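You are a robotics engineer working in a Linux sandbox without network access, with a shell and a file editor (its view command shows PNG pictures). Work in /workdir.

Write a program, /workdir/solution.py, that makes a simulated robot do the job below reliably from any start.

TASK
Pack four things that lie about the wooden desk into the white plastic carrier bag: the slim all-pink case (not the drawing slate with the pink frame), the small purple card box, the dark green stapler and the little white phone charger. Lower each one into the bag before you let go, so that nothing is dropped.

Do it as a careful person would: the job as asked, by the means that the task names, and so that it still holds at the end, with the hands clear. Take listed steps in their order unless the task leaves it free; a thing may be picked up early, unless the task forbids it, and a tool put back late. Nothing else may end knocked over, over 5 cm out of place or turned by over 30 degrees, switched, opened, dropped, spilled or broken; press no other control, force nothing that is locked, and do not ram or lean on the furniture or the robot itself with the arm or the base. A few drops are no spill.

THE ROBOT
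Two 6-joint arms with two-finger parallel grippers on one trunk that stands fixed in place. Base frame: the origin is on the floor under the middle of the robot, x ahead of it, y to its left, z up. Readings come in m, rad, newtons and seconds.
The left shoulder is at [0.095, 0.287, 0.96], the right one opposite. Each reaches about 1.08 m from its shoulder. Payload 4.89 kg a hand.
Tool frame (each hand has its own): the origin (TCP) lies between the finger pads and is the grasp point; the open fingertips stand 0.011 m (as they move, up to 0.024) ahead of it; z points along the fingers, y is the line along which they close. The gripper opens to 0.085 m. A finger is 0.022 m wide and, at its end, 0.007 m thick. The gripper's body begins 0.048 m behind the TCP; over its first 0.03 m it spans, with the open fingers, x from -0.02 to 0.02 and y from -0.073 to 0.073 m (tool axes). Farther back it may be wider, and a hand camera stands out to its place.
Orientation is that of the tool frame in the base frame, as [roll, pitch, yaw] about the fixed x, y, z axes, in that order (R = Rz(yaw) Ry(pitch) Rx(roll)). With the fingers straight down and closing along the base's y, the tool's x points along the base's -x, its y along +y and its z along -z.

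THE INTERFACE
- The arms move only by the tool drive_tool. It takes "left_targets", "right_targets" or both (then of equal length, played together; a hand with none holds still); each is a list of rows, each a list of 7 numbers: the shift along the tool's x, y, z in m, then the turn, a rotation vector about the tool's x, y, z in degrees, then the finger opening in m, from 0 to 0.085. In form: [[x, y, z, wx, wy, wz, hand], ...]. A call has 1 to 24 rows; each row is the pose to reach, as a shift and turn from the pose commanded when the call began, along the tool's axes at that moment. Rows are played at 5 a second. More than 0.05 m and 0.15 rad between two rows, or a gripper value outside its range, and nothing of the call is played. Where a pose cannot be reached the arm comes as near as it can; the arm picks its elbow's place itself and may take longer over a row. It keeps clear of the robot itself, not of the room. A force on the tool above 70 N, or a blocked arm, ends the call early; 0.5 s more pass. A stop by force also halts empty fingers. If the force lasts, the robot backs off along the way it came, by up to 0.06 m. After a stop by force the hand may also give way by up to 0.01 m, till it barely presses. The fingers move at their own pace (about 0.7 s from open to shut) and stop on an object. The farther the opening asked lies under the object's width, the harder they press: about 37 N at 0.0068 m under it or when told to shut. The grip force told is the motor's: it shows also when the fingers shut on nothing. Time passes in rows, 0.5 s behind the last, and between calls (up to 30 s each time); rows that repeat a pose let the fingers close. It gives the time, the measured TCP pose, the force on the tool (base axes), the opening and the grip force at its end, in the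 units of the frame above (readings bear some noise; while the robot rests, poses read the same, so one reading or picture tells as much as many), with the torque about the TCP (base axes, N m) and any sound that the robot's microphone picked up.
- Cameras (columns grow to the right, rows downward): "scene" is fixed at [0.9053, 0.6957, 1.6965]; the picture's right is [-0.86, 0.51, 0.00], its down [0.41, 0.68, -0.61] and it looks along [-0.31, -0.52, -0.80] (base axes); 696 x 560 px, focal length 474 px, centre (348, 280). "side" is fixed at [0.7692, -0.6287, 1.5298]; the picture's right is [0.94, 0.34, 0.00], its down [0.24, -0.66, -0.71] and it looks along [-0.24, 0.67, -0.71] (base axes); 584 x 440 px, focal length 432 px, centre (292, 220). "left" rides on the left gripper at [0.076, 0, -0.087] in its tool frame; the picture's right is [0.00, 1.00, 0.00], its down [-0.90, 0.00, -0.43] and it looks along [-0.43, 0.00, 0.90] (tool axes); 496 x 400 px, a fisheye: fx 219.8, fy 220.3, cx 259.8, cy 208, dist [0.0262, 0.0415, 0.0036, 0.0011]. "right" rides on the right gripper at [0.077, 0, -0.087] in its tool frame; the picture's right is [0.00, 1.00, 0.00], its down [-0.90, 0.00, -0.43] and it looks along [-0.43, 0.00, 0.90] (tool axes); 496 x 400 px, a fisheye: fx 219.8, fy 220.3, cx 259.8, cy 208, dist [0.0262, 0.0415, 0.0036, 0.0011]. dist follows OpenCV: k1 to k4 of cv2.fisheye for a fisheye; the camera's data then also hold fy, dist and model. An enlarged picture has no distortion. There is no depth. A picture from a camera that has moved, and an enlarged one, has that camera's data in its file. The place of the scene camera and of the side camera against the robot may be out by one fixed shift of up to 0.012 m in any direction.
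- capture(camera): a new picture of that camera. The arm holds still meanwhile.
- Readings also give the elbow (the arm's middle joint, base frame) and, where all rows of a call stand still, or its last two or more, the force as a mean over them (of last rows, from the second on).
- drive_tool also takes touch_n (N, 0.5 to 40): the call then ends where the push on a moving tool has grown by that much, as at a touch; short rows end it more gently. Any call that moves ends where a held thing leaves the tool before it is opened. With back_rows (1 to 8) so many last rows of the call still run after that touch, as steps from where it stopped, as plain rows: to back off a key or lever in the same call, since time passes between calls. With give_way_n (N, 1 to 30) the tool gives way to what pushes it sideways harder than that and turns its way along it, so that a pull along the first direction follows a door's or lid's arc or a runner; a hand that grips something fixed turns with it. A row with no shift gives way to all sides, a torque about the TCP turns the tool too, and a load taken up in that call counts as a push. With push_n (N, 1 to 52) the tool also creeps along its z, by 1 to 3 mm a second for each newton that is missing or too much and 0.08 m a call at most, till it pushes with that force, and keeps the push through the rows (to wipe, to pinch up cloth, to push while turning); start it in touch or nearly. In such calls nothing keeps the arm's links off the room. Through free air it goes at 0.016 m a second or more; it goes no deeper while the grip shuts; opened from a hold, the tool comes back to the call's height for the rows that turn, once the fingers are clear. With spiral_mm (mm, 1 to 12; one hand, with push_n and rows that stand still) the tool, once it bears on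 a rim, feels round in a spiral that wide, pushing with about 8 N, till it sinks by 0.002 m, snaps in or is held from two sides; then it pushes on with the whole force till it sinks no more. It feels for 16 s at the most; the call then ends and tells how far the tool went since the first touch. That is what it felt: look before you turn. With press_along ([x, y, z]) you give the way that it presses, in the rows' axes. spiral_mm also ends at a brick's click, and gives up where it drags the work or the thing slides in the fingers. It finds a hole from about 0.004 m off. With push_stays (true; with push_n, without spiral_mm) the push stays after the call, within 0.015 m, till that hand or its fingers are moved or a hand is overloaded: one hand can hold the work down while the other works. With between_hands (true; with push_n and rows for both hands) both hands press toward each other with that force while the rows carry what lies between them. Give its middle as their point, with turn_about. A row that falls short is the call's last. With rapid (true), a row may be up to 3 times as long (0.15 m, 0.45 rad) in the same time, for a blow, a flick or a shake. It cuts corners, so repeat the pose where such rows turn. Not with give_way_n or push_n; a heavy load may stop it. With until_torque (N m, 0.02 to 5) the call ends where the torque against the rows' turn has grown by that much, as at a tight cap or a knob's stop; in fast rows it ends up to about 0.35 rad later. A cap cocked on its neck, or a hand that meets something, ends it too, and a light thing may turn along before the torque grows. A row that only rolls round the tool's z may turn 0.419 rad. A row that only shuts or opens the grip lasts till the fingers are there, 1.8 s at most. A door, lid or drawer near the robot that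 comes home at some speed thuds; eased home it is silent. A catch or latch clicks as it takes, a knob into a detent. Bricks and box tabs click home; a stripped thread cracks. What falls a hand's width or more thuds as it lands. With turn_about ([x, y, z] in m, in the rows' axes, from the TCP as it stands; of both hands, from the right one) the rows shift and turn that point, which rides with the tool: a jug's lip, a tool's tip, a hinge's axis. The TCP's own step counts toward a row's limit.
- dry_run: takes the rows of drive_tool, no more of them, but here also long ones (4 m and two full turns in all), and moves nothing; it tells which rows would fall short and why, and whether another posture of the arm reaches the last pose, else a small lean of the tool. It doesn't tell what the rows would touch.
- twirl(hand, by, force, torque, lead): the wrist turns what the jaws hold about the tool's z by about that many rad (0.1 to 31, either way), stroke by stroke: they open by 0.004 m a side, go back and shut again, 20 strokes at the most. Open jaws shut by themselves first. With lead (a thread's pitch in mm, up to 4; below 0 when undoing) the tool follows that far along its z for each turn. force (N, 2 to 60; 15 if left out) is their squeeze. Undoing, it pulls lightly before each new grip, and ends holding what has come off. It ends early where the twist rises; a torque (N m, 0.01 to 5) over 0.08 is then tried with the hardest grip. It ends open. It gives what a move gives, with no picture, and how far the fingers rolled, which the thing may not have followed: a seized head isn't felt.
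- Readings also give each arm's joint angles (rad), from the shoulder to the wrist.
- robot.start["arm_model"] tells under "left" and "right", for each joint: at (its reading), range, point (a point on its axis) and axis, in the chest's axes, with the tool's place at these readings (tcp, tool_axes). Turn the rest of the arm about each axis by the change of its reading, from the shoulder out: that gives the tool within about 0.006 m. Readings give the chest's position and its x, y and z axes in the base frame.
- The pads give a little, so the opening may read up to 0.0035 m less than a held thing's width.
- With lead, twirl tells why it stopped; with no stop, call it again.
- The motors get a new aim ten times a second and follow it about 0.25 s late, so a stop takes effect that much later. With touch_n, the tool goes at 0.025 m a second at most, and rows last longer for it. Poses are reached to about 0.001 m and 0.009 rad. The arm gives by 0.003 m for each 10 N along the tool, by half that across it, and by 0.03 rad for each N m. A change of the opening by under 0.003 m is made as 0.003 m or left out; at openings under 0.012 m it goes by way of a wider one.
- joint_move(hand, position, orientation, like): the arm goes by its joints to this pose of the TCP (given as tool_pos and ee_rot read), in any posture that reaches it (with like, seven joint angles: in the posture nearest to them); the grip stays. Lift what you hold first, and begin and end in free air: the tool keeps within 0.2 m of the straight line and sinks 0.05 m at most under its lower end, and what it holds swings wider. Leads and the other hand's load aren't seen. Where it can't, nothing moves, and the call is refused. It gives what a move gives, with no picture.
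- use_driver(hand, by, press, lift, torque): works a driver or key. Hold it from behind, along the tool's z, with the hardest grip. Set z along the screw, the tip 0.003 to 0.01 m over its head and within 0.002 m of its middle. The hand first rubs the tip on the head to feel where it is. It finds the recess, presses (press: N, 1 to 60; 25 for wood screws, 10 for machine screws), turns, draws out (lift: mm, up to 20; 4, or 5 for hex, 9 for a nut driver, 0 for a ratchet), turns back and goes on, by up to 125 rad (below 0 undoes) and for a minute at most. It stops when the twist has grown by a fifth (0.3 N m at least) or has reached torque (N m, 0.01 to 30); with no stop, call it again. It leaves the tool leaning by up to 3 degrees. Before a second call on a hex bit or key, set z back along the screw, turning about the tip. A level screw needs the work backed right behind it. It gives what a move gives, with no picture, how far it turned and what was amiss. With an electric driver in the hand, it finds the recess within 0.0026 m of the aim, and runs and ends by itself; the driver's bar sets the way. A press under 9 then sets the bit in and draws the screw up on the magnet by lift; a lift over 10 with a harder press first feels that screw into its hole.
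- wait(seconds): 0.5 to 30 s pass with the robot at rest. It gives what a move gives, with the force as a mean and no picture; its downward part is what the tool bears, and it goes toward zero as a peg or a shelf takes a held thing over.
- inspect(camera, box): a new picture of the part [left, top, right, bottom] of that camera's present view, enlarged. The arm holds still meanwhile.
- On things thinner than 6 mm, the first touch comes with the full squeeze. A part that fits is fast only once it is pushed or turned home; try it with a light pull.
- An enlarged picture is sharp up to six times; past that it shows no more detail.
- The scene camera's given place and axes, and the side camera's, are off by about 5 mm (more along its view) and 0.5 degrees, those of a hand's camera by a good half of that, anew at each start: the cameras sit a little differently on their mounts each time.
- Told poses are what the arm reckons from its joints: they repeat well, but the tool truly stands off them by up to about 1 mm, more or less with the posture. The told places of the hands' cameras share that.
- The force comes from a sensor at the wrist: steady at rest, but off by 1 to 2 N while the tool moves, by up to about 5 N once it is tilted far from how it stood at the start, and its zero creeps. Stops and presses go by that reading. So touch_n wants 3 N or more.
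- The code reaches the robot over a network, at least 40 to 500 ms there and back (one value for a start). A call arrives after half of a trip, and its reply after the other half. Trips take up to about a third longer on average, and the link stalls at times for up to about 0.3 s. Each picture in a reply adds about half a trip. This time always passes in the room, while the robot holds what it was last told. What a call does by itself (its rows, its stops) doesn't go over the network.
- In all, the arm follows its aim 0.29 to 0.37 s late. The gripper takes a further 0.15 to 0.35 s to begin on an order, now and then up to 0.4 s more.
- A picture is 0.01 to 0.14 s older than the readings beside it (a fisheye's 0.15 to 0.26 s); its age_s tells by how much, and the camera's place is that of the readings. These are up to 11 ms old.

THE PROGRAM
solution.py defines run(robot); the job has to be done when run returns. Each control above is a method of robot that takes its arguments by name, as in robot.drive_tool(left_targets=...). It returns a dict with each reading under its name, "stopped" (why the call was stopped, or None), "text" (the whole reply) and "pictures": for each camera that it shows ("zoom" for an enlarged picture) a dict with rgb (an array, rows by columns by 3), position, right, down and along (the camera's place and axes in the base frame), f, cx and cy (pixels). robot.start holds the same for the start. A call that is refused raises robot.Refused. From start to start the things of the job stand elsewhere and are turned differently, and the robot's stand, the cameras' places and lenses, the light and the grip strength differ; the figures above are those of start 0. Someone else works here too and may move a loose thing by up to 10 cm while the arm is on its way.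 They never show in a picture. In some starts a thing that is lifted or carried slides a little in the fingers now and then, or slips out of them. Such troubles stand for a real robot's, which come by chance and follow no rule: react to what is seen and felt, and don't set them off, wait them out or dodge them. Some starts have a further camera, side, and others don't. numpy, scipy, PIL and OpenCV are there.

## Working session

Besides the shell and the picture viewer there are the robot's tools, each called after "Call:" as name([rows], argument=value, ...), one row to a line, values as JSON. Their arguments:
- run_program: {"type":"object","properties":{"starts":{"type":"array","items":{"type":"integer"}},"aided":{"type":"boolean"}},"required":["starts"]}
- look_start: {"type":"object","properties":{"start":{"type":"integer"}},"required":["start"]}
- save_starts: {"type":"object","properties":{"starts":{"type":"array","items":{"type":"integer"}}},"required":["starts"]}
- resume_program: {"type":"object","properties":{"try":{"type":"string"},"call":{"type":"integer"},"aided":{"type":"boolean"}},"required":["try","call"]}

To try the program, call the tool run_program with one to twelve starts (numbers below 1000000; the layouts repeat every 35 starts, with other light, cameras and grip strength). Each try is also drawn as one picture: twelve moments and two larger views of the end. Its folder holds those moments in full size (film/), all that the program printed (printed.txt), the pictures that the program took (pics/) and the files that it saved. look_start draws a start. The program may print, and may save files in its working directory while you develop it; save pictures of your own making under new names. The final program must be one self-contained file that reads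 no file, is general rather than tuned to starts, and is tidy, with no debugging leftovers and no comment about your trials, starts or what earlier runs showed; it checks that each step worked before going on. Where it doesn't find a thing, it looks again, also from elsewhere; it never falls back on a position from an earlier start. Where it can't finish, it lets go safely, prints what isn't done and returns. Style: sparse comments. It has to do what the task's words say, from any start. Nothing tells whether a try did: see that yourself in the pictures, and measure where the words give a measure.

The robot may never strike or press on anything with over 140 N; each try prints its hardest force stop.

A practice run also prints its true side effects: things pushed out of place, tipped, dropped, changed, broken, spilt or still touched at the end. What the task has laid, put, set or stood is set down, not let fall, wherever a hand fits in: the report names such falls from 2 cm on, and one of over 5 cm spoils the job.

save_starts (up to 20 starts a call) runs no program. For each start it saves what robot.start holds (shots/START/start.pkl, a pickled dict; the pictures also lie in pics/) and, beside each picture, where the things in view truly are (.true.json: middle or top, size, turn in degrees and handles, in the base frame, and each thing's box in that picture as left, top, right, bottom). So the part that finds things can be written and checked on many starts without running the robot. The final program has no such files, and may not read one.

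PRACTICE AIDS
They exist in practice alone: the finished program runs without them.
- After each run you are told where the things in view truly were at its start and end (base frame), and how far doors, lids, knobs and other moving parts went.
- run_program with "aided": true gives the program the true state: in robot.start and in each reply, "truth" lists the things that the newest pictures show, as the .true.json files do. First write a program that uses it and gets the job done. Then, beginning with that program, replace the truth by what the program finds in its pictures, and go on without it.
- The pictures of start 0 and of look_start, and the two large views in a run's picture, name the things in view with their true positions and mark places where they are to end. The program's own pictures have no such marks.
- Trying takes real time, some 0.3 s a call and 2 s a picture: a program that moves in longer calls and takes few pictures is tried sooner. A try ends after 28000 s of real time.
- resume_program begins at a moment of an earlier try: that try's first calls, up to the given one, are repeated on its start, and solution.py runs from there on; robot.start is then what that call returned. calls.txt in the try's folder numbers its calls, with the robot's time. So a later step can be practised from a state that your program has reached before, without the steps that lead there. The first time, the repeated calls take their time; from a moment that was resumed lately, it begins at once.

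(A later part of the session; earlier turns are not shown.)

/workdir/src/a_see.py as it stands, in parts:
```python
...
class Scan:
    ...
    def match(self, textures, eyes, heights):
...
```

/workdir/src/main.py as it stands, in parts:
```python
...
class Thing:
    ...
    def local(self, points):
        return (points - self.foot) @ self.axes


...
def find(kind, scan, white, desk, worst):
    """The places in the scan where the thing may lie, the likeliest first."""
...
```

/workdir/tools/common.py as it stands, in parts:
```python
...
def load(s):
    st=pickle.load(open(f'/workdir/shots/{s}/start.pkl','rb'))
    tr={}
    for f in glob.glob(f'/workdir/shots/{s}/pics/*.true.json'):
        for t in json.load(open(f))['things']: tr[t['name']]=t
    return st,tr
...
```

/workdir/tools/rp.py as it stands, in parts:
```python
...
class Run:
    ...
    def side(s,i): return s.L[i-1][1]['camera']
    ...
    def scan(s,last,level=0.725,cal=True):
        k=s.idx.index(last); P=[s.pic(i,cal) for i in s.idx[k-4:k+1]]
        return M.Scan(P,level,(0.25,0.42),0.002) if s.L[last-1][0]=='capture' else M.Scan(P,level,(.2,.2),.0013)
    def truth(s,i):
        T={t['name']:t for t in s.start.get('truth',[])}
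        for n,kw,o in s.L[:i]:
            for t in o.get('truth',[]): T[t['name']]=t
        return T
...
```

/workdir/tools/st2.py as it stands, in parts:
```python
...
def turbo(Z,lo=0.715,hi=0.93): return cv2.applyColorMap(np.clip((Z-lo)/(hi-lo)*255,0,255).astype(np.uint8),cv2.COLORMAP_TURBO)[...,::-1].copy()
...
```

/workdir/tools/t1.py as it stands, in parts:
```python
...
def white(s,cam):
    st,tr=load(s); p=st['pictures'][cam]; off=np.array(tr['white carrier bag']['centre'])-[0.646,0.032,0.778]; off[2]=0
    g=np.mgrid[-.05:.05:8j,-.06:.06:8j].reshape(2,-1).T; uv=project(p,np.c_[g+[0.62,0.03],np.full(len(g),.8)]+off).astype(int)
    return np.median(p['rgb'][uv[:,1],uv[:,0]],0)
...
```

```bash
cd /workdir && cat src/c_act.py; cat src/dev.py; cat src/mk.sh
```

```text
# ---------------------------------------------------------------- the hands

class Hand:
    """An arm with its gripper and camera. Attitudes are (yaw, roll, tilt) from straight down."""

    def __init__(self, robot, side):
        self.robot, self.side = robot, side
        self.read(robot.start)
        self.grip, self.white, self.lens_error = OPEN, None, np.zeros(3)
        self.shoulder = np.add(robot.start["chest position"], robot.start["arm_model"][side]["point"][0])
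        camera = robot.start["pictures"][side]
        self.mount = (camera["position"] - self.position) @ rotation(*self.angles)
        column, row = project(camera, camera["position"] + self.axes[:, 2])
        top = max(round(row) - 110, 0)
        self.zoom_box = [round(column) - 110, top, round(column) + 110, top + 220]

    def read(self, reply):
        self.position = np.array(reply[f"{self.side}_tool_pos"])
        self.axes = Rotation.from_euler("xyz", reply[f"{self.side}_ee_rot"]).as_matrix()
        self.angles = Rotation.from_matrix(self.axes @ FLIP).as_euler("ZXY")
        self.width = reply[f"{self.side}_grip_width"]

    def reaches(self, position, angles):
        x, y, z = position + 0.242 * rotation(*angles)[:, 2] - self.shoulder
        return abs(angles[0]) <= 2.3 and np.hypot(np.sqrt(max(x * x + y * y - 0.133 ** 2, 0)) - 0.1, z) < 0.805

    def play(self, rows, **options):
        reply = self.robot.drive_tool(**{f"{self.side}_targets": [[*map(float, r), self.grip] for r in rows]}, **options)
        self.read(reply)
        return reply["stopped"]

    def move(self, position, angles=None, step=0.04, **options):
        """Goes in a straight line; gives the reason if it was stopped."""
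        angles = self.angles if angles is None else np.asarray(angles, float)
        for _ in range(12):
            shift, turn = position - self.position, angles - self.angles
            count = int(max(np.linalg.norm(shift) / step, np.abs(turn).sum() / 0.14)) + 1
            rows = []
            for part in np.minimum(np.arange(1, min(count + 1, 24) + 1) / count, 1):
                spin = Rotation.from_matrix(self.axes.T @ rotation(*(self.angles + part * turn)) @ FLIP)
                rows.append([*(part * shift @ self.axes), *spin.as_rotvec(degrees=True)])
            stopped = self.play(rows, **options)
            if stopped or count < 24:
                return stopped
        return "the pose is out of reach"

        self.grip = float(min(opening, OPEN))
        self.play([[0] * 6])

    def rise(self, height, step=0.04):
        short = height - self.position[2]
        return self.move(self.position + short * UP, step=step) if short > 0.01 else None

    def goes_to(self, position, angles, step=0.04):
        return not self.move(position, angles, step) and np.linalg.norm(self.position - position) < 0.005

    def holds(self, thing):
        return -0.007 < self.width - thing.size[1] < 0.005

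    def picture(self, zoom=False):
        if zoom:
            picture = self.robot.inspect(camera=self.side, box=self.zoom_box)["pictures"]["zoom"]
        else:
            picture = self.robot.capture(camera=self.side)["pictures"][self.side]
        axes = np.array([picture[axis] for axis in ("right", "down", "along")]).T
        return {**picture, "axes": axes, "position": picture["position"] + axes @ self.lens_error}

    def aim(self, eye, angles):
        if self.move(eye - rotation(*angles) @ self.mount, angles):
            raise Trouble(f"the {self.side} arm was stopped on its way to look")

    def scan(self, place, level, wide=False):
        ring = BASELINE * np.array([(-1, 0, 0), (0, 1, 0), (1, 0, 0), (0, -1, 0), (0, 0, 0)])
        eye = np.array([place[0], place[1], level + EYE_HEIGHT])
        back = np.append((self.shoulder - eye)[:2], 0)
        yaws = (0,) if wide else (0, 0.8, -0.8, 1.57, -1.57, 2.2, -2.2)
        for part, yaw in itertools.product(np.arange(0, 0.6, 0.02), yaws):
            if all(self.reaches(p, (yaw, 0, 0)) for p in eye + part * back + ring - rotation(yaw) @ self.mount):
                break
        pictures = []
        for point in eye + part * back + ring:
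            self.aim(point, (yaw, 0, 0))
            pictures.append(self.picture(zoom=not wide))
        return Scan(pictures, level, (0.25, 0.42), 0.002) if wide else Scan(pictures, level, (0.2, 0.2), 0.0013)

    def calibrate(self, scan, desk):
        """Turns the camera about its own place: what the desk then seems to shift is the mount's error."""
        flat = morph(np.abs(scan.z - desk - 0.015) < 0.03, cv2.MORPH_ERODE, 2) & scan.shown
        flat &= np.linalg.norm(scan.ground - scan.eye, axis=-1) < np.hypot(scan.eye[2] - scan.level, 0.19)
        reference = texture(scan.rgb, scan.shown) * flat
        turns, shifts = [], []
        for angles in ((1.3, 0, 0), (0, 0.35, 0), (0, -0.35, 0), (-1.3, 0, 0)):
            self.aim(scan.eye, angles)
            picture = self.picture()
            shift = sheet_shift(reference, texture(*lay_flat(picture, scan.eye, flat.shape, scan.step, scan.level)))
            if shift is None:
                return False
            turns.append((picture["axes"] - scan.axes)[:2])
            shifts.append(-shift * scan.step)
        error = np.linalg.lstsq(np.vstack(turns), np.hstack(shifts), rcond=None)[0]
        if np.linalg.norm(error) > 0.016:
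            return False
        self.lens_error = error
        return True


# ---------------------------------------------------------------- the job

class Job:
    def __init__(self, robot):
        self.hands = {side: Hand(robot, side) for side in ("left", "right")}
        self.desk, self.bag = NOMINAL_DESK, None
        self.surveys, self.last_seen = {}, {}
        self.lifted, self.packed = set(), set()
        self.held = None

    @property
    def travel_height(self):
        return max(self.bag.top + 0.06, self.desk + 0.25) if self.bag else NOMINAL_DESK + 0.28

    def park(self, hand):
        hand.rise(self.travel_height)
        middle = self.bag.mouth[1] if self.bag else 0.0
        place = np.array([0.58, middle + 0.42 * np.sign(hand.shoulder[1]), self.travel_height + 0.06])
        if np.linalg.norm(hand.position - place) > 0.03:
            hand.move(place, (0, 0, 0))

    def take_turn(self, side):
        """Gets the other hand out of the way and this one up to where it can travel."""
        self.park(self.hands["right" if side == "left" else "left"])
        self.hands[side].rise(self.travel_height)
        return self.hands[side]

    # -------- looking

    def survey(self, station):
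        hand = self.take_turn(station[0])
        self.surveys[station] = hand, hand.scan(station[1:], self.desk, wide=True)
        return self.surveys[station]

    def get_bearings(self):
        """Finds the desk and the bag, and takes each camera's mount error and its white."""
        levels = {}
        for station in STATIONS:
            hand, scan = self.survey(station)
            wood = find_desk(scan)
            if wood and hand.side not in levels and hand.calibrate(scan, wood[0]):
                levels[hand.side] = wood[0] + (scan.axes @ hand.lens_error)[2]
            seen = wood and not self.bag and find_bag(scan, wood[0])
            if seen:
                self.desk, hand.white = wood[0], seen[1]
                self.bag = Bag(scan, seen[0], self.desk, hand.white)
            if self.bag and len(levels) == 2:
                break
        if not self.bag:
            raise Trouble("the bag was not found")
        self.desk = float(np.mean([*levels.values()] or self.desk))
        for hand in self.hands.values():
            if hand.white is None:
                self.look_into_bag(self.take_turn(hand.side))

    def look_into_bag(self, hand):
        for aside in ((0, 0), (0.03, 0), (-0.03, 0.06), (0, -0.06)):
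            scan = hand.scan(self.bag.mouth + aside, self.desk)
            if hand.white is None:
                hand.white = (find_bag(scan, self.desk) or (None, None))[1]
            seen = hand.white is not None and find_bag(scan, self.desk, hand.white)
            if seen:
                self.bag = Bag(scan, seen[0], self.desk, hand.white, self.lifted)
                if np.linalg.norm(self.bag.mouth - scan.eye[:2]) < 0.05 or any(aside):
                    return scan
        raise Trouble("the bag's opening was not found")

    def take_stock(self, hand):
        """Packed is what shows in the bag, and what was set down in it and doesn't show beside it."""
        scan = self.look_into_bag(self.take_turn(hand.side))
        for kind in self.packed - self.bag.kinds:
            for thing in self.on_desk(kind, hand, scan, SURE)[:1]:
                self.packed.remove(kind)
                self.last_seen[kind] = thing.foot
        self.packed |= self.bag.kinds

    def on_desk(self, kind, hand, scan, worst):
        found = find(kind, scan, hand.white, self.desk, worst)
        return [thing for thing in found if np.linalg.norm(thing.foot[:2] - self.bag.mouth) > 0.1]

    def sightings(self, kind):
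        """Places to look at closely: the last one known, then those of old and of new surveys."""
        if kind in self.last_seen:
            yield self.last_seen.pop(kind)
        else:
            known = [thing for survey in self.surveys.values() for thing in self.on_desk(kind, *survey, 3.0)]
            for thing in sorted(known, key=lambda thing: thing.misfit)[:1]:
                yield thing.foot
        for station in STATIONS:
            for thing in self.on_desk(kind, *self.survey(station), 4.5)[:2]:
                yield thing.foot

    def locate(self, kind):
        for place in self.sightings(kind):
            for again in (False, True):
                hand = self.take_turn("left" if place[1] > self.bag.mouth[1] else "right")
                scan = hand.scan(place, self.desk)
                found = self.on_desk(kind, hand, scan, 4.0)
                if not found:
                    break
                off_centre, place = np.linalg.norm((found[0].foot - place)[:2]), found[0].foot
                if found[0].misfit < SURE and (again or off_centre < 0.03):
                    self.last_seen[kind] = place
                    return hand, found[0], scan
        return None

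    # -------- handling

    def pick(self, hand, thing, grasp, bumps):
        target, angles = grasp.pose(replace(thing, yaw=grasp.yaw))
        hand.grip = float(grasp.opening)
        hand.move(np.array([*target[:2], self.travel_height]), angles)
        if not hand.goes_to(target + 0.08 * UP, angles) or shift_seen(thing, hand.picture(), hand.white) > 0.004:
            return False
        if hand.move(target + 0.012 * UP, angles, 0.005, touch_n=4) or hand.move(target, angles, 0.0025, touch_n=4):
            tips = hand.position + tip_length(grasp.opening) * hand.axes[:, 2]
            if tips[2] > thing.foot[2] + thing.size[2] - (0.007 if bumps else 0.012):
                pads = plane((0, 0), (5, 2), 0.005, 0).reshape(-1, 3) * (1, grasp.opening / 0.005 + 1.4, 1)
                bumps.append(tips + pads @ hand.axes.T)
                return False
            hand.move(hand.position + 0.003 * UP, angles)
        grasp.tips = grasp.tips + (hand.position[2] - target[2]) * UP
        hand.set_grip(0)
        if not hand.holds(thing):
            hand.set_grip(max(grasp.opening, hand.width + RELEASE))
            return False
        self.held = hand, thing, hand.position, angles
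        self.lifted.add(thing.kind)
        hand.move(hand.position + 0.02 * UP, angles, 0.007)
        return True

    def lower_into_bag(self, hand, plan, leeway):
        """Lets go only of a thing that has come down about where it should."""
        laid, out = plan.laid, self.bag.way_out(plan.laid)
        target, angles = plan.grasp.pose(laid)
        entry, along = target + out, laid.axes[:, 2]
        if not hand.holds(laid) or hand.rise(entry[2], 0.03) or not hand.goes_to(entry, angles, 0.03):
            return
        picture = hand.picture()
        slide = 0 if laid.kind.pale else shift_seen(replace(laid, foot=laid.foot + out), picture, hand.white)
        if not hand.holds(laid) or max(min(slide, 0.03), 2 * self.bag.shift_seen(picture)) > leeway:
            return
        # The floor is felt for. Another thing is not pressed, since it would slide on the film.
        end = 0.004 if plan.stacked else -0.02
        if not hand.move(target + 0.015 * along, angles, 0.005, touch_n=4):
            hand.move(target + end * along, angles, 0.002, touch_n=3)
        if hand.holds(laid) and (hand.position - target) @ along < leeway + 0.005:
            hand.set_grip(laid.size[1] + RELEASE)
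            self.held = None
            self.packed.add(laid.kind)
        hand.move(hand.position + 0.04 * along, angles, 0.008)
        hand.move(entry, angles, 0.015)

    def empty_hand(self):
        """Sets a thing that is still held back where it lay; notes where a lost one left the hand."""
        hand, thing, position, angles = self.held
        self.held = None
        hand.set_grip(0)
        if hand.holds(thing):
            hand.rise(self.travel_height + 0.03, 0.03)
            hand.move(np.array([*position[:2], hand.position[2]]), angles, 0.03)
            hand.set_grip(0)
        if not hand.holds(thing) and hand.width < 0.01:
            self.last_seen[thing.kind] = hand.position
            return
        hand.move(position + 0.1 * UP, angles, 0.02)
        hand.move(position - 0.005 * UP, angles, 0.004, touch_n=6)
        hand.set_grip(max(hand.width, thing.size[1]) + RELEASE)
        hand.rise(hand.position[2] + 0.05, 0.01)

    def pack(self, kind):
        bumps, carried = [], 0
        for attempt in range(8):
            located = self.locate(kind)
            if not located:
                return
            hand, thing, scan = located
            plan = plan_packing(hand, thing, scan, self.bag, bumps)
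            if plan and (plan.risk < 40 or attempt):
                if not self.pick(hand, thing, plan.grasp, bumps):
                    hand.rise(hand.position[2] + 0.05, 0.01)
                    continue
                self.lower_into_bag(hand, plan, min(0.012 + 0.01 * carried, 0.035))
                carried += 1
                if self.held:
                    self.empty_hand()
            self.take_stock(hand)
            if kind in self.packed:
                return

    def work(self):
        self.get_bearings()
        for kind in 2 * KINDS:
            if kind not in self.packed:
                self.pack(kind)

    def finish(self):
        if self.held:
            self.empty_hand()
        for hand in self.hands.values():
            self.park(hand)
        missing = [kind.name for kind in KINDS if kind not in self.packed]
        print("Not packed: " + ", ".join(missing) if missing else "All four things are in the bag.")


def run(robot):
    job = Job(robot)
    try:
        job.work()
    except (Trouble, robot.Refused) as trouble:
        print("Stopped early:", trouble)
    finally:
        job.finish()


# ================= development logging =================
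import pickle as _pk, time as _time, traceback as _tb
_LOG = []; _T = {}; _NOW = [0.0]
_NAMES = {"card box": "card box", "pink case": "toy harmonica case", "stapler": "stapler", "charger": "phone charger"}
def _r(v, n=4): return np.round(np.asarray(v, float), n).tolist()
def _true(name):
    t = _T.get(name)
    return '' if not t else f"TRUE {t['centre']} yaw {t.get('yaw')} tilt {t.get('tilt')} z {t.get('foot_top_z', t.get('top_z'))} {t.get('corners','')}"
class _Spy:
    def __init__(s, robot):
        s._r = robot; s.start = robot.start; s.Refused = robot.Refused; s._note(robot.start)
    def _note(s, o):
        for t in o.get('truth', []) or []: _T[t['name']] = t
        _NOW[0] = o.get('time', _NOW[0])
    def __getattr__(s, name):
        f = getattr(s._r, name)
        def call(**kw):
            o = f(**kw); s._note(o)
            light = {k: v for k, v in o.items() if k not in ('pictures', 'arm_model')}
            light['pictures'] = {c: {k: v for k, v in p.items() if k != 'rgb'} for c, p in (o.get('pictures') or {}).items()}
            _LOG.append((name, kw, light))
            if o.get('stopped'): print(f'  [{len(_LOG)}] STOP', o['stopped'][:70], {k: o[k] for k in o if k.endswith(('tool_pos', '_force', 'grip_width')) and k.split('_')[0] + '_targets' in kw})
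            if 'sound' in o.get('text', ''): print(f'  [{len(_LOG)}] SOUND', [l for l in o['text'].split('\n') if 'sound' in l])
            return o
        return call
def _wrap(owner, name, after):
    f = owner[name] if isinstance(owner, dict) else getattr(owner, name)
    def g(*a, **k):
        t = _time.process_time(); n = len(_LOG); o = f(*a, **k)
        try: print(f'[{n}-{len(_LOG)} t={_NOW[0]:.0f} cpu={_time.process_time() - t:.1f}] {name}', after(o, *a, **k))
        except Exception as e: print('log error', name, repr(e))
        return o
    if isinstance(owner, dict): owner[name] = g
    else: setattr(owner, name, g)
def _clr(plan, bag):
    thing, grasp = plan.laid, plan.grasp
    ends = np.array([thing.size[0] / 2 + thing.kind.prongs, thing.size[1] / 2, 0])
    B = np.array(hand_boxes(thing.size[1] + RELEASE, grasp.tilt) + [(-ends - grasp.tips, ends - grasp.tips)]); B[:, 1, 2] = 9
    F = thing.axes; out = {}
    for nm, P in (('wall', bag.walls), ('cont', bag.contents)):
        P = P[P[:, 2] > thing.foot[2] + 0.007]
        if len(P) < 3: continue
        q = (P - thing.foot - F @ grasp.tips) @ F
        d = np.sort(np.linalg.norm(np.maximum(np.maximum(B[:, None, 0] - q, q - B[:, None, 1]), 0), axis=2), 1)[:, 1] * 1000
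        out[nm] = [int(v) for v in (d[0:12:2].min(), d[1:12:2].min(), d[12:14].min(), d[14], d[15:17].min(), d[17])]
    return out
def _th(t): return f'{t.kind.name} {_r(t.foot)} yaw {np.degrees(t.yaw):.0f} size {_r(t.size, 3)} misfit {t.misfit:.2f}'
_wrap(Hand, 'calibrate', lambda o, h, *a: f'{h.side} {_r(h.lens_error * 1000, 1)} {o}')
_wrap(Hand, 'scan', lambda o, h, *a, **k: f'{h.side} eye {_r(o.eye, 3)} yaw {h.angles[0]:.2f} {k}')
_wrap(Job, 'get_bearings', lambda o, j: f'desk {j.desk:.4f} whites {[h.white for h in j.hands.values()]}')
_wrap(Job, 'look_into_bag', lambda o, j, h: f'mouth {_r(j.bag.mouth, 3)} top {j.bag.top:.3f} walls {len(j.bag.walls)} contents {len(j.bag.contents)} seen {[k.name for k in j.bag.kinds]} ' + _true('white carrier bag'))
_wrap(Job, 'on_desk', lambda o, j, k, *a: f'{k.name}: {[_th(t) for t in o]} ' + _true(_NAMES[k.name]))
_wrap(globals(), 'shift_seen', lambda o, t, *a: f'{o:.4f} of {_r(t.foot)} ' + _true(_NAMES[t.kind.name]))
_wrap(Bag, 'shift_seen', lambda o, *a: f'BAG {o:.4f}')
_wrap(globals(), 'plan_packing', lambda o, h, t, s, b, *a: o and f'grasp yaw {o.grasp.yaw:.2f} tilt {o.grasp.tilt:.1f} open {o.grasp.opening:.3f} tips {_r(o.grasp.tips)} cost {o.grasp.cost:.1f} | spot {_r(o.laid.foot, 3)} yaw {o.laid.yaw:.2f} roll {o.laid.roll:.2f} cost {o.cost:.1f} risk {o.risk:.1f} clr {_clr(o, b)}')
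_wrap(Job, 'pick', lambda o, j, h, t, *a: f'{o} width {h.width} at {_r(h.position)} ' + _true(_NAMES[t.kind.name]))
_wrap(Job, 'lower_into_bag', lambda o, j, h, p, *a: f'released {not j.held} expected touch at {_r(p.grasp.pose(p.laid)[0])} ' + _true(_NAMES[p.laid.kind.name]))
_wrap(Job, 'empty_hand', lambda o, j: f'{[h.width for h in j.hands.values()]}')
for _n in globals().get('_EXTRA', []): _wrap(*_n)
_run = run
def run(robot):
    try: _run(_Spy(robot))
    except Exception: print(_tb.format_exc())
    print(' ' * 1900)
    _pk.dump(({k: v for k, v in robot.start.items() if k != 'pictures'}, _LOG), open('log.pkl', 'wb'))
cd /workdir/src; cat a_see.py b_find.py c_act.py > main.py; cat main.py dev.py > ../solution.py
```

```bash
cd /workdir && cat tools/rp.py; echo ------; cat tools/t8.py; echo -----; cat tools/t20.py; echo ----; cat tools/s2.py; ls runs; nproc
```

```text
import sys,time,types,re; sys.path.insert(0,'/workdir/src')
from common import *
from st2 import turbo, gridlines
import main as M
class Run:
    def __init__(s,name):
        s.name=name; s.start,s.L=pickle.load(open(f'/workdir/runs/{name}/log.pkl','rb'))
        fs=[f for f in sorted(glob.glob(f'/workdir/runs/{name}/pics/*.png')) if not os.path.basename(f).startswith('000')]
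        s.idx=[i for i,(n,kw,o) in enumerate(s.L,1) if n in('capture','inspect')]
        s.file=dict(zip(s.idx,fs[-len(s.idx):])); s.txt=open(f'/workdir/runs/{name}/printed.txt').read()
        s.err={m[0]:np.array(eval(m[1]))/1000 for m in re.findall(r'calibrate (\w+) (\[.*?\])',s.txt)}
        s.start['pictures']={c:{k:(np.array(v) if isinstance(v,list) else v) for k,v in lp(f'/workdir/runs/{name}/pics/000_{c}.png').items()} for c in('left','right')}
        s.hands={c:M.Hand(types.SimpleNamespace(start=s.start),c) for c in('left','right')}
        m=re.search(r'whites \[array\((\[.*?\]).*?array\((\[.*?\])',s.txt)
        if m: s.white={'left':np.array(eval(m[1])),'right':np.array(eval(m[2]))}
        s.scans=[(int(m[0]),m[1],'wide' in m[2]) for m in re.findall(r'\[\d+-(\d+) .*?\] scan (\w+) (.*)',s.txt)]
        s.bags=[int(m) for m in re.findall(r'\[\d+-(\d+) .*?\] look_into_bag',s.txt)]
    def side(s,i): return s.L[i-1][1]['camera']
    def pic(s,i,cal=True):
        p=dict(next(iter(s.L[i-1][2]['pictures'].values()))); p['rgb']=cv2.imread(s.file[i])[...,::-1].copy()
        p['axes']=np.array([p[k] for k in('right','down','along')]).T
        if cal: p['position']=p['position']+p['axes']@s.err.get(s.side(i),np.zeros(3))
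        return p
    def scan(s,last,level=0.725,cal=True):
        k=s.idx.index(last); P=[s.pic(i,cal) for i in s.idx[k-4:k+1]]
        return M.Scan(P,level,(0.25,0.42),0.002) if s.L[last-1][0]=='capture' else M.Scan(P,level,(.2,.2),.0013)
    def truth(s,i):
        T={t['name']:t for t in s.start.get('truth',[])}
        for n,kw,o in s.L[:i]:
            for t in o.get('truth',[]): T[t['name']]=t
        return T
    def bag(s,last,desk=0.725):
        sc=s.scan(last); w=s.white[s.side(last)]; return sc,M.Bag(sc,M.find_bag(sc,desk,w)[0],desk,w,M.KINDS)
def show(sc,w,hi=.93):
    col=turbo(sc.z,hi=hi); col[~sc.solid]//=3
    return [np.clip(sc.rgb/w*170,0,255).astype(np.uint8),col]
def showbag(bag,n=308):
    fl=turbo(bag.heights); fl[~bag.firm]//=3
    wl=np.zeros(bag.heights.shape); o=bag.contents[bag.contents[:,2]>bag.heights[bag.cells(bag.contents)]+.005]; fl[bag.cells(o)]=255; np.maximum.at(wl,bag.cells(bag.walls),bag.walls[:,2]); fl[wl>0]=turbo(wl)[wl>0]
    return gridlines(cv2.resize(fl[20:110,20:110],(n,n),interpolation=0),bag.mouth[0]-.135,bag.mouth[1]-.135,.27/n)


def clr(plan,bag):
    ns={**vars(M)}; t=open('/workdir/src/dev.py').read(); exec(t[t.index('def _clr'):t.index('def _th')],ns); return ns['_clr'](plan,bag)
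------
from rp import *
from dataclasses import replace
import copy
for name,lasts in (('008_start0',(59,99,179,139)),('008_start33',(59,99,180,140))):
    r=Run(name); sc,bag=r.bag(r.bags[0]); print(name,bag.mouth,bag.kinds)
    for k,last in zip(M.KINDS,lasts):
        sc=r.scan(last); h=r.side(last); th=M.find(k,sc,r.white[h],.725,3)[0]; t=time.time()
        o=M.plan_packing(r.hands[h],th,sc,bag,[]); l=o.laid
        print(f'  {k.name[:5]} grasp {o.grasp.yaw:.2f} tilt {o.grasp.tilt:.1f} open {o.grasp.opening:.3f} {np.round(o.grasp.tips,3)} c{o.grasp.cost:.1f} | {np.round((l.foot-[*bag.mouth,.729])*1000)} {l.yaw:.2f}/{l.roll:.2f} cost {o.cost:.1f} risk {o.risk:.1f} {clr(o,bag)} t{time.time()-t:.1f}')
        z=l.foot[2]-abs(np.sin(l.roll))*k.size[1]/2+k.size[2]
        bag.add(k,M.plane((0,0),(round(k.size[0]/.0013),round(k.size[1]/.0013)),.0013,0).reshape(-1,3)@M.rotation(l.yaw).T+[*l.foot[:2],z])
-----
from rp import *
k=M.KINDS[1]; tiles=[]
for name in sys.argv[1:]:
    r=Run(name); L=r.txt.split('\n')
    last=[int(re.match(r'\[\d+-(\d+)',l)[1]) for i,l in enumerate(L[:-1]) if 'on_desk pink' in l and 'plan_packing' in L[i+1]][0]
    sc=r.scan(last); w=r.white[r.side(last)]; th=M.find(k,sc,w,.725,3)[0]; T=r.truth(last)['toy harmonica case']
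    c=((th.foot[:2]+[.02,0]-sc.ground[0,0,:2])/sc.step); cut=lambda a:cv2.resize(cv2.getRectSubPix(a,(110,80),(float(c[1]),float(c[0]))),(297,216),interpolation=0)
    col=turbo(sc.z,lo=.72,hi=.75); col[~(sc.solid&(sc.trust>.65))]//=3
    p=sc.points[sc.solid&(sc.trust>.65)]; d=p-[*T['centre'][:2],0]; e=p[(d[:,0]>.026)&(d[:,0]<.05)&(np.abs(d[:,1]+.02)<.03)]
    print(name,th.foot.round(4),len(e),np.percentile(e[:,2],[10,50,90]).round(4))
    tiles.append(np.vstack([cut(np.clip((sc.rgb/w)**.6*200,0,255).astype(np.uint8)),cut(col)]))
cv2.imwrite('/workdir/viz/a.png',np.hstack(tiles[:4])[...,::-1])
r=Run('012_start25'); sc,b=r.bag(r.bags[0]); q=b.walls[np.linalg.norm(b.walls[:,:2]-[.675,.06],axis=1)<.045]; print(np.sort(q[:,2]).round(3))
----
import sys,re
# terse log: python s2.py RUN [first last]
for run in sys.argv[1].split(','):
    a,b=(int(sys.argv[2]),int(sys.argv[3])) if len(sys.argv)>2 else (0,9999)
    print('==',run)
    for l in open(f'/workdir/runs/{run}/printed.txt'):
        l=l.rstrip(); m=re.match(r'\s*\[(?:\d+-)?(\d+)',l)
        if m and not a<=int(m[1])<=b: continue
        if re.search(r'\] (scan|calibrate|on_desk|get_bearings)',l): continue
        if 'shift_seen' in l and float(re.search(r'\d\.\d{4}|inf',l)[0])<0.004: continue
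        l=re.sub(r'\[\d+-(\d+) t=\d+ cpu=[\d.]+\]',r'\1',l); l=re.sub(r' yaw None.*| z \[.*|walls \d+ contents \d+ ','',l)
        l=re.sub(r"stopped in row \d+ \(\w+ hand\): the force on the tool changed[^{]*",'touch ',l); l=re.sub(r"'\w+_tool_pos': |'\w+_grip_width': |'\w+_gripper_force': |'\w+_force': ",'',l)
        l=l.replace('plan_packing grasp','plan').replace('lower_into_bag released','lower').replace('expected touch at','exp').replace('look_into_bag','BAG').replace("'",'').replace(', ',' '); l=re.sub(r'(?<![0-9])0\.','.',l)
        print(l[:250])
003_start0
004_start0
005_start0
006_start1
006_start6
007_start0
008_start0
008_start33
009_start0
009_start20
009_start24
009_start9
010_start2
010_start3
010_start4
010_start5
010_start7
010_start8
011_start10
011_start11
011_start12
011_start13
011_start14
011_start15
012_start16
012_start17
012_start18
012_start19
012_start21
012_start22
012_start23
012_start25
012_start26
012_start27
012_start28
012_start29
2
```

```bash
cd /workdir && cat > tools/t21.py <<'EOF'
from rp import *
import pickle
# cache thing + solid points + bag for each first plan of each kind in runs
os.makedirs('/workdir/cache',exist_ok=True)
for name in sys.argv[1:]:
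    f=f'/workdir/cache/{name}.pkl'
    if os.path.exists(f): continue
    r=Run(name); L=r.txt.split('\n'); out=[]
    for k in M.KINDS:
        c=[int(re.match(r'\[\d+-(\d+)',l)[1]) for i,l in enumerate(L[:-1]) if f'on_desk {k.name}' in l and 'plan_packing' in L[i+1]]
        if not c: continue
        last=c[0]; sc=r.scan(last); h=r.side(last); th=M.find(k,sc,r.white[h],.725,3)[0]
        lb=max(b for b in r.bags+[0] if b<last)
        bs=r.scan(lb) if lb else None
        out.append(dict(kind=k.name,last=last,scan=sc,hand=h,thing=th,bagscan=bs,bagwhite=r.white[r.side(lb)] if lb else None,white=r.white[h],truth=r.truth(last)))
    pickle.dump(out,open(f,'wb')); print(name,len(out),flush=True)
EOF
cd tools; (time python t21.py 011_start10 011_start11 011_start12 011_start13 011_start14 011_start15 012_start16 012_start17 012_start18) > /tmp/a.txt 2>&1 & (cd /workdir/tools; python t21.py 012_start19 012_start21 012_start22 012_start23 012_start25 012_start26 012_start27 012_start28 012_start29) > /tmp/b.txt 2>&1; wait; cat /tmp/a.txt /tmp/b.txt; du -sh /workdir/cache
```

```text
011_start10 4
011_start11 4
011_start12 4
011_start13 4
011_start14 4
011_start15 4
012_start16 4
012_start17 4
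012_start18 4

real	1m2.760s
user	0m58.652s
sys	0m2.953s
012_start19 4
012_start21 4
012_start22 4
012_start23 4
012_start25 4
012_start26 4
012_start27 4
012_start28 4
012_start29 4
965M	/workdir/cache
```

```bash
cd /workdir && python tools/s2.py 012_start17 | head -40; grep -h "plan_packing" runs/01[12]_*/printed.txt | awk '{$1="";$2="";print}' | cut -c1-110 | head -80
```

```text
== 012_start17
48 BAG mouth [.602 .026] top .915 seen [] TRUE [.646 .032 .778]
58 plan yaw .18 tilt .0 open .076 tips [.0 .0 .003] cost .0 | spot [.629 .072 .737] yaw -.30 roll .35 cost 8.4 risk 4.4 clr {wall: [20 25 39 19 14 12] cont: [54 79 46 46 119 39]}
65 pick True width .0602 at [.6698 .5326 .7926] TRUE [.67 .533 .78] yaw 11.0 tilt 0
  [72] STOP touch {[.6269 .0634 .7608] [-.9 -1.2 2.5] .0602 41.6}
75 lower True exp [.6273 .0647 .7579] TRUE [.629 .07 .74] yaw -18.0 tilt 0
85 BAG mouth [.6 .025] top .918 seen [card box] TRUE [.646 .031 .777]
96 plan yaw 1.57 tilt .0 open .055 tips [.0 .0 .003] cost 6.1 | spot [.603 -.002 .73] yaw .00 roll -.14 cost 15.9 risk 8.4 clr {wall: [17 11 42 28 12 10] cont: [4 39 97 83 89 8]}
  [101] STOP touch {[.5797 -.1809 .7586] [.1 .9 1.8] .055 .1}
101 pick False width .055 at [.5797 -.1809 .7586] TRUE [.578 -.18 .738] yaw -90.0 tilt 0
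113 plan yaw 1.57 tilt .0 open .055 tips [-.0075 .0 .003] cost 15.0 | spot [.606 -.002 .73] yaw .00 roll -.14 cost 24.0 risk 7.6 clr {wall: [19 11 44 33 12 12] cont: [5 40 97 83 90 7]}
  [118] STOP touch {[.5792 -.1876 .759] [.9 .1 .6] .055 .6}
118 pick False width .055 at [.5792 -.1876 .759] TRUE [.578 -.18 .738] yaw -90.0 tilt 0
130 plan yaw 1.57 tilt .1 open .055 tips [-.03 .0 .0038] cost 15.1 | spot [.612 -.002 .731] yaw .00 roll -.21 cost 25.8 risk 9.0 clr {wall: [11 10 34 39 17 14] cont: [7 42 92 79 92 6]}
  [135] STOP touch {[.579 -.2084 .7594] [.2 .0 1.2] .055 .1}
135 pick False width .055 at [.579 -.2084 .7594] TRUE [.579 -.18 .738] yaw -90.0 tilt 0
147 plan yaw -1.57 tilt .1 open .055 tips [-.03 .0 .0045] cost 12.9 | spot [.609 .001 .73] yaw .00 roll -.14 cost 23.6 risk 7.0 clr {wall: [17 9 39 30 21 15] cont: [6 41 93 76 94 4]}
154 pick True width .0358 at [.5788 -.1537 .7746] TRUE [.577 -.181 .758] yaw -89.0 tilt 1
  [161] STOP touch {[.5829 .0049 .7579] [1.3 .5 .4] .0358 41.7}
164 lower True exp [.5825 .0045 .7563] TRUE [.61 .0 .74] yaw -1.0 tilt 0
174 BAG mouth [.597 .028] top .917 seen [pink case card box] TRUE [.644 .032 .776]
184 plan yaw -.23 tilt .0 open .050 tips [.0 .0 .003] cost .6 | spot [.585 .0 .753] yaw -.45 roll -.14 cost 11.1 risk 1.3 clr {wall: [26 13 48 40 22 17]}
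191 pick True width .0339 at [.6646 -.2854 .7702] TRUE [.658 -.284 .756] yaw 77.0 tilt 0
200 lower True exp [.5862 .0037 .7785] TRUE [.577 .004 .761] yaw 65.0 tilt 0
210 BAG mouth [.596 .027] top .915 seen [pink case card box] TRUE [.644 .032 .776]
221 plan yaw -1.57 tilt .0 open .046 tips [.0 .0 .018] cost .3 | spot [.617 .065 .752] yaw .00 roll .28 cost 24.2 risk 10.2 clr {wall: [13 13 41 27 47 6] cont: [57 18 104 105 95 24]}
228 pick True width .0269 at [.6294 .369 .8108] TRUE [.63 .37 .782] yaw -90.0 tilt 0
237 lower True exp [.6169 .0533 .7919] TRUE [.619 .058 .762] yaw -1.0 tilt 0
247 BAG mouth [.595 .028] top .920 seen [pink case card box stapler] TRUE [.645 .033 .776]
All four things are in the bag.

  cpu=4.9] plan_packing grasp yaw -0.50 tilt 0.0 open 0.076 tips [0.0, 0.0, 0.003] cost 0.1 | spot [0.633, 0.0
  cpu=4.4] plan_packing grasp yaw -1.57 tilt 0.1 open 0.055 tips [-0.03, 0.0, 0.0045] cost 6.1 | spot [0.611, 
  cpu=1.8] plan_packing grasp yaw 0.32 tilt 0.0 open 0.050 tips [0.0, 0.0, 0.003] cost 0.2 | spot [0.582, -0.0
  cpu=19.9] plan_packing grasp yaw -1.57 tilt -0.1 open 0.046 tips [0.0, 0.0, 0.0188] cost 0.6 | spot [0.618, 
  cpu=19.3] plan_packing grasp yaw 1.51 tilt -0.1 open 0.046 tips [0.0, 0.0, 0.0188] cost 0.6 | spot [0.618, 0
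  cpu=7.0] plan_packing grasp yaw 0.49 tilt 0.0 open 0.076 tips [0.0, 0.0, 0.003] cost 0.1 | spot [0.63, 0.072
  cpu=24.3] plan_packing grasp yaw -1.57 tilt 0.1 open 0.055 tips [-0.03, 0.0, 0.0045] cost 7.3 | spot [0.611,
  cpu=1.5] plan_packing grasp yaw 0.08 tilt -0.2 open 0.050 tips [0.0, 0.0, 0.0053] cost 7.7 | spot [0.587, -0
  cpu=11.4] plan_packing grasp yaw -1.45 tilt 0.0 open 0.046 tips [-0.0075, 0.0, 0.018] cost 0.9 | spot [0.618
  cpu=4.5] plan_packing grasp yaw 0.20 tilt 0.0 open 0.076 tips [0.0, 0.0, 0.003] cost 0.0 | spot [0.681, 0.12
  cpu=12.7] plan_packing grasp yaw -1.57 tilt 0.1 open 0.055 tips [-0.03, 0.0, 0.0045] cost 5.2 | spot [0.66, 
  cpu=0.8] plan_packing grasp yaw 0.09 tilt -0.2 open 0.050 tips [0.0, 0.0, 0.0053] cost 13.4 | spot [0.647, 0
  cpu=10.0] plan_packing grasp yaw -1.57 tilt 0.0 open 0.046 tips [0.0, 0.0, 0.018] cost 0.3 | spot [0.668, 0.
  cpu=5.7] plan_packing grasp yaw -0.74 tilt 0.0 open 0.076 tips [0.0, 0.0, 0.003] cost 0.1 | spot [0.679, 0.0
  cpu=18.1] plan_packing grasp yaw -1.57 tilt 0.3 open 0.055 tips [-0.03, 0.0, 0.006] cost 6.4 | spot [0.652, 
  cpu=1.2] plan_packing grasp yaw 0.09 tilt -0.2 open 0.050 tips [0.0, 0.0, 0.0053] cost 13.6 | spot [0.641, -
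  cpu=17.4] plan_packing grasp yaw 1.57 tilt 0.0 open 0.046 tips [-0.015, 0.0, 0.018] cost 1.5 | spot [0.671, 
  cpu=4.2] plan_packing grasp yaw 0.77 tilt 0.0 open 0.076 tips [0.0, 0.0, 0.003] cost 0.2 | spot [0.63, 0.072
  cpu=10.9] plan_packing grasp yaw -1.57 tilt 0.1 open 0.055 tips [-0.03, 0.0, 0.0045] cost 7.3 | spot [0.611,
  cpu=0.8] plan_packing grasp yaw -0.46 tilt -0.1 open 0.050 tips [0.0, 0.0, 0.0045] cost 4.2 | spot [0.586, -
  cpu=13.5] plan_packing grasp yaw 1.57 tilt -0.1 open 0.046 tips [-0.0075, 0.0, 0.0195] cost 1.5 | spot [0.62
  cpu=4.9] plan_packing grasp yaw 1.26 tilt 0.0 open 0.076 tips [0.0, 0.0, 0.003] cost 0.3 | spot [0.682, 0.12
  cpu=6.0] plan_packing grasp yaw 1.57 tilt 0.1 open 0.055 tips [-0.0075, 0.0, 0.0038] cost 7.0 | spot [0.652,
  cpu=12.0] plan_packing grasp yaw -1.57 tilt 0.1 open 0.055 tips [-0.03, 0.0, 0.0045] cost 7.4 | spot [0.664,
  cpu=0.5] plan_packing grasp yaw 0.09 tilt -0.2 open 0.050 tips [0.0, 0.0, 0.0053] cost 15.8 | spot [0.651, 0
  cpu=27.5] plan_packing grasp yaw 1.50 tilt -0.1 open 0.046 tips [0.0, 0.0, 0.0195] cost 0.9 | spot [0.667, 0
  cpu=2.2] plan_packing grasp yaw -1.49 tilt 0.0 open 0.076 tips [0.0, 0.0, 0.003] cost 0.3 | spot [0.678, 0.0
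  cpu=6.8] plan_packing grasp yaw -1.57 tilt 0.1 open 0.055 tips [-0.03, 0.0, 0.0045] cost 5.1 | spot [0.66, -
  cpu=1.3] plan_packing grasp yaw 0.15 tilt 0.0 open 0.050 tips [0.0, 0.0, 0.003] cost 0.7 | spot [0.632, -0.0
  cpu=22.2] plan_packing grasp yaw -1.11 tilt 0.0 open 0.046 tips [-0.015, 0.0, 0.018] cost 1.4 | spot [0.679,
  cpu=5.7] plan_packing grasp yaw 0.18 tilt 0.0 open 0.076 tips [0.0, 0.0, 0.003] cost 0.0 | spot [0.629, 0.07
  cpu=6.9] plan_packing grasp yaw 1.57 tilt 0.0 open 0.055 tips [0.0, 0.0, 0.003] cost 6.1 | spot [0.603, -0.0
  cpu=8.7] plan_packing grasp yaw 1.57 tilt 0.0 open 0.055 tips [-0.0075, 0.0, 0.003] cost 15.0 | spot [0.606,
  cpu=12.1] plan_packing grasp yaw 1.57 tilt 0.1 open 0.055 tips [-0.03, 0.0, 0.0038] cost 15.1 | spot [0.612,
  cpu=11.0] plan_packing grasp yaw -1.57 tilt 0.1 open 0.055 tips [-0.03, 0.0, 0.0045] cost 12.9 | spot [0.609
  cpu=1.2] plan_packing grasp yaw -0.23 tilt 0.0 open 0.050 tips [0.0, 0.0, 0.003] cost 0.6 | spot [0.585, 0.0
  cpu=7.3] plan_packing grasp yaw -1.57 tilt 0.0 open 0.046 tips [0.0, 0.0, 0.018] cost 0.3 | spot [0.617, 0.0
  cpu=6.6] plan_packing grasp yaw -0.12 tilt 0.0 open 0.076 tips [0.0, 0.0, 0.003] cost 0.1 | spot [0.729, 0.0
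  cpu=4.7] plan_packing grasp yaw -1.57 tilt 0.2 open 0.055 tips [-0.03, 0.0, 0.0053] cost 5.5 | spot [0.704, 
  cpu=1.0] plan_packing grasp yaw 0.08 tilt -0.1 open 0.050 tips [0.0, 0.0, 0.0038] cost 2.6 | spot [0.682, 0.
  cpu=20.1] plan_packing grasp yaw -1.71 tilt -0.3 open 0.046 tips [0.0, 0.0, 0.021] cost 1.5 | spot [0.719, 0
  cpu=5.1] plan_packing grasp yaw 0.14 tilt 0.0 open 0.076 tips [0.0, 0.0, 0.003] cost 0.0 | spot [0.632, 0.07
  cpu=5.0] plan_packing grasp yaw -1.57 tilt 0.1 open 0.055 tips [-0.03, 0.0, 0.0045] cost 6.4 | spot [0.615, 
  cpu=0.8] plan_packing grasp yaw 0.09 tilt -0.1 open 0.050 tips [0.0, 0.0, 0.0045] cost 11.1 | spot [0.593, -
  cpu=30.6] plan_packing grasp yaw -0.07 tilt 0.0 open 0.046 tips [-0.0075, 0.0, 0.018] cost 0.6 | spot [0.617
  cpu=5.4] plan_packing grasp yaw 0.24 tilt 0.1 open 0.076 tips [-0.015, 0.0, 0.0038] cost 1.6 | spot [0.679, 
  cpu=6.7] plan_packing grasp yaw 1.57 tilt 0.0 open 0.055 tips [0.0, 0.0, 0.003] cost 11.5 | spot [0.649, -0.
  cpu=5.5] plan_packing grasp yaw -1.57 tilt 0.1 open 0.055 tips [-0.03, 0.0, 0.0038] cost 12.0 | spot [0.664,
  cpu=1.3] plan_packing grasp yaw 0.08 tilt -0.2 open 0.050 tips [0.0, 0.0, 0.0053] cost 12.5 | spot [0.639, -
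  cpu=27.9] plan_packing grasp yaw 0.56 tilt 0.0 open 0.046 tips [0.0, 0.0, 0.018] cost 0.2 | spot [0.66, 0.06
  cpu=5.3] plan_packing grasp yaw 0.43 tilt 0.0 open 0.076 tips [0.0, 0.0, 0.003] cost 0.1 | spot [0.63, 0.073
  cpu=22.5] plan_packing grasp yaw -1.57 tilt 0.2 open 0.055 tips [-0.03, 0.0, 0.0053] cost 8.3 | spot [0.604,
  cpu=1.2] plan_packing grasp yaw -0.43 tilt 0.0 open 0.050 tips [0.0, 0.0, 0.003] cost 0.5 | spot [0.586, 0.0
  cpu=20.1] plan_packing grasp yaw 1.57 tilt 0.0 open 0.046 tips [-0.0075, 0.0, 0.018] cost 0.9 | spot [0.617,
  cpu=5.7] plan_packing grasp yaw -1.55 tilt 0.0 open 0.076 tips [0.0, 0.0, 0.003] cost 0.3 | spot [0.683, 0.0
  cpu=6.9] plan_packing grasp yaw -1.57 tilt 0.1 open 0.055 tips [-0.03, 0.0, 0.0045] cost 5.6 | spot [0.663, 
  cpu=0.7] plan_packing grasp yaw 0.08 tilt -0.2 open 0.050 tips [0.0, 0.0, 0.0053] cost 3.5 | spot [0.65, -0.
  cpu=25.2] plan_packing grasp yaw -1.89 tilt 0.0 open 0.046 tips [-0.015, 0.0, 0.018] cost 1.6 | spot [0.678,
  cpu=23.0] plan_packing grasp yaw 1.25 tilt 0.0 open 0.046 tips [-0.0075, 0.0, 0.018] cost 0.9 | spot [0.667,
  cpu=102.5] plan_packing grasp yaw 1.41 tilt 0.0 open 0.076 tips [-0.0075, 0.0, 0.003] cost 0.9 | spot [0.656
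  cpu=6.8] plan_packing grasp yaw -1.57 tilt 0.1 open 0.055 tips [-0.03, 0.0, 0.0038] cost 4.4 | spot [0.648, 
  cpu=0.5] plan_packing grasp yaw 0.08 tilt -0.2 open 0.050 tips [0.0, 0.0, 0.0053] cost 8.5 | spot [0.633, -0
  cpu=24.0] plan_packing grasp yaw -1.57 tilt -0.1 open 0.046 tips [0.0075, 0.0, 0.0188] cost 1.2 | spot [0.65
  cpu=3.7] plan_packing grasp yaw -0.20 tilt 0.0 open 0.076 tips [0.0, 0.0, 0.003] cost 0.1 | spot [0.68, 0.12
  cpu=7.8] plan_packing grasp yaw -1.55 tilt 0.2 open 0.055 tips [-0.03, 0.0, 0.0053] cost 6.5 | spot [0.657, 
  cpu=1.5] plan_packing grasp yaw 0.09 tilt -0.2 open 0.050 tips [0.0, 0.0, 0.0053] cost 11.5 | spot [0.643, 0
  cpu=18.1] plan_packing grasp yaw 1.57 tilt 0.0 open 0.046 tips [-0.015, 0.0, 0.018] cost 1.5 | spot [0.673, 
  cpu=5.7] plan_packing grasp yaw 1.08 tilt 0.0 open 0.076 tips [0.0, 0.0, 0.003] cost 0.2 | spot [0.681, 0.07
  cpu=3.0] plan_packing grasp yaw -1.57 tilt 0.1 open 0.055 tips [-0.03, 0.0, 0.0045] cost 5.9 | spot [0.66, -
  cpu=0.9] plan_packing grasp yaw 0.08 tilt -0.2 open 0.050 tips [0.0, 0.0, 0.0053] cost 3.8 | spot [0.641, -0
  cpu=25.1] plan_packing grasp yaw -1.57 tilt -0.1 open 0.046 tips [-0.0075, 0.0, 0.0195] cost 1.5 | spot [0.6
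  cpu=4.7] plan_packing grasp yaw -1.55 tilt 0.0 open 0.076 tips [0.0, 0.0, 0.003] cost 0.3 | spot [0.731, 0.0
  cpu=4.1] plan_packing grasp yaw -1.57 tilt 0.1 open 0.055 tips [-0.03, 0.0, 0.0045] cost 5.8 | spot [0.714, 
  cpu=0.5] plan_packing grasp yaw 0.08 tilt -0.2 open 0.050 tips [0.0, 0.0, 0.0053] cost 4.7 | spot [0.7, -0.0
  cpu=25.7] plan_packing grasp yaw -1.53 tilt 0.0 open 0.046 tips [-0.0075, 0.0, 0.018] cost 0.9 | spot [0.718
  cpu=6.6] plan_packing grasp yaw -0.09 tilt 0.0 open 0.076 tips [0.0, 0.0, 0.003] cost 0.0 | spot [0.684, 0.0
  cpu=17.9] plan_packing grasp yaw -1.56 tilt 0.2 open 0.055 tips [-0.03, 0.0, 0.0053] cost 5.6 | spot [0.66, 
  cpu=0.7] plan_packing grasp yaw 0.09 tilt -0.2 open 0.050 tips [0.0, 0.0, 0.0053] cost 3.1 | spot [0.652, -0
  cpu=17.4] plan_packing grasp yaw -1.33 tilt 0.0 open 0.046 tips [-0.015, 0.0, 0.018] cost 1.5 | spot [0.672,
```

```bash
cd /workdir/tools && cat > t22.py <<'EOF'
from rp import *
import pickle
from dataclasses import replace
names=sys.argv[2:]; kn=sys.argv[1]
tiles=[]
for name in names:
    d=[e for e in pickle.load(open(f'/workdir/cache/{name}.pkl','rb')) if e['kind'].startswith(kn)][0]
    sc,th=d['scan'],d['thing']; 
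    th=replace(th,yaw=(th.yaw+np.pi)%np.pi)
    p=sc.points[sc.solid&(sc.trust>.65)]; q=th.local(p); k=(np.abs(q[:,0])<.075)&(np.abs(q[:,1])<.06)&(q[:,2]>.004); q=q[k]
    S=2400; im=np.full((int(.12*S),int(.15*S),3),30,np.uint8)
    for x,y,z in q[np.argsort(q[:,2])]:
        c=turbo(np.array([[z]]),lo=0,hi=.03)[0,0]; cv2.circle(im,(int((x+.075)*S),int((y+.06)*S)),1,[int(v) for v in c],-1)
    l,w,h=th.size
    cv2.rectangle(im,(int((.075-l/2)*S),int((.06-w/2)*S)),(int((.075+l/2)*S),int((.06+w/2)*S)),(255,255,255),1)
    for s in (1,-1):
        for o in (.008,.015): cv2.line(im,(0,int((.06+s*(w/2+o))*S)),(20,int((.06+s*(w/2+o))*S)),(255,255,255))
    cv2.putText(im,name,(5,15),0,.45,(255,255,255)); tiles.append(im)
while len(tiles)%3: tiles.append(tiles[0]*0)
cv2.imwrite('/workdir/viz/a.png',np.vstack([np.hstack(tiles[i:i+3]) for i in range(0,len(tiles),3)])[...,::-1])
EOF
python t22.py pink 012_start17 012_start21 011_start15 011_start10 011_start13 012_start25 012_start26 012_start28 012_start29
```

```text
(no output)
```

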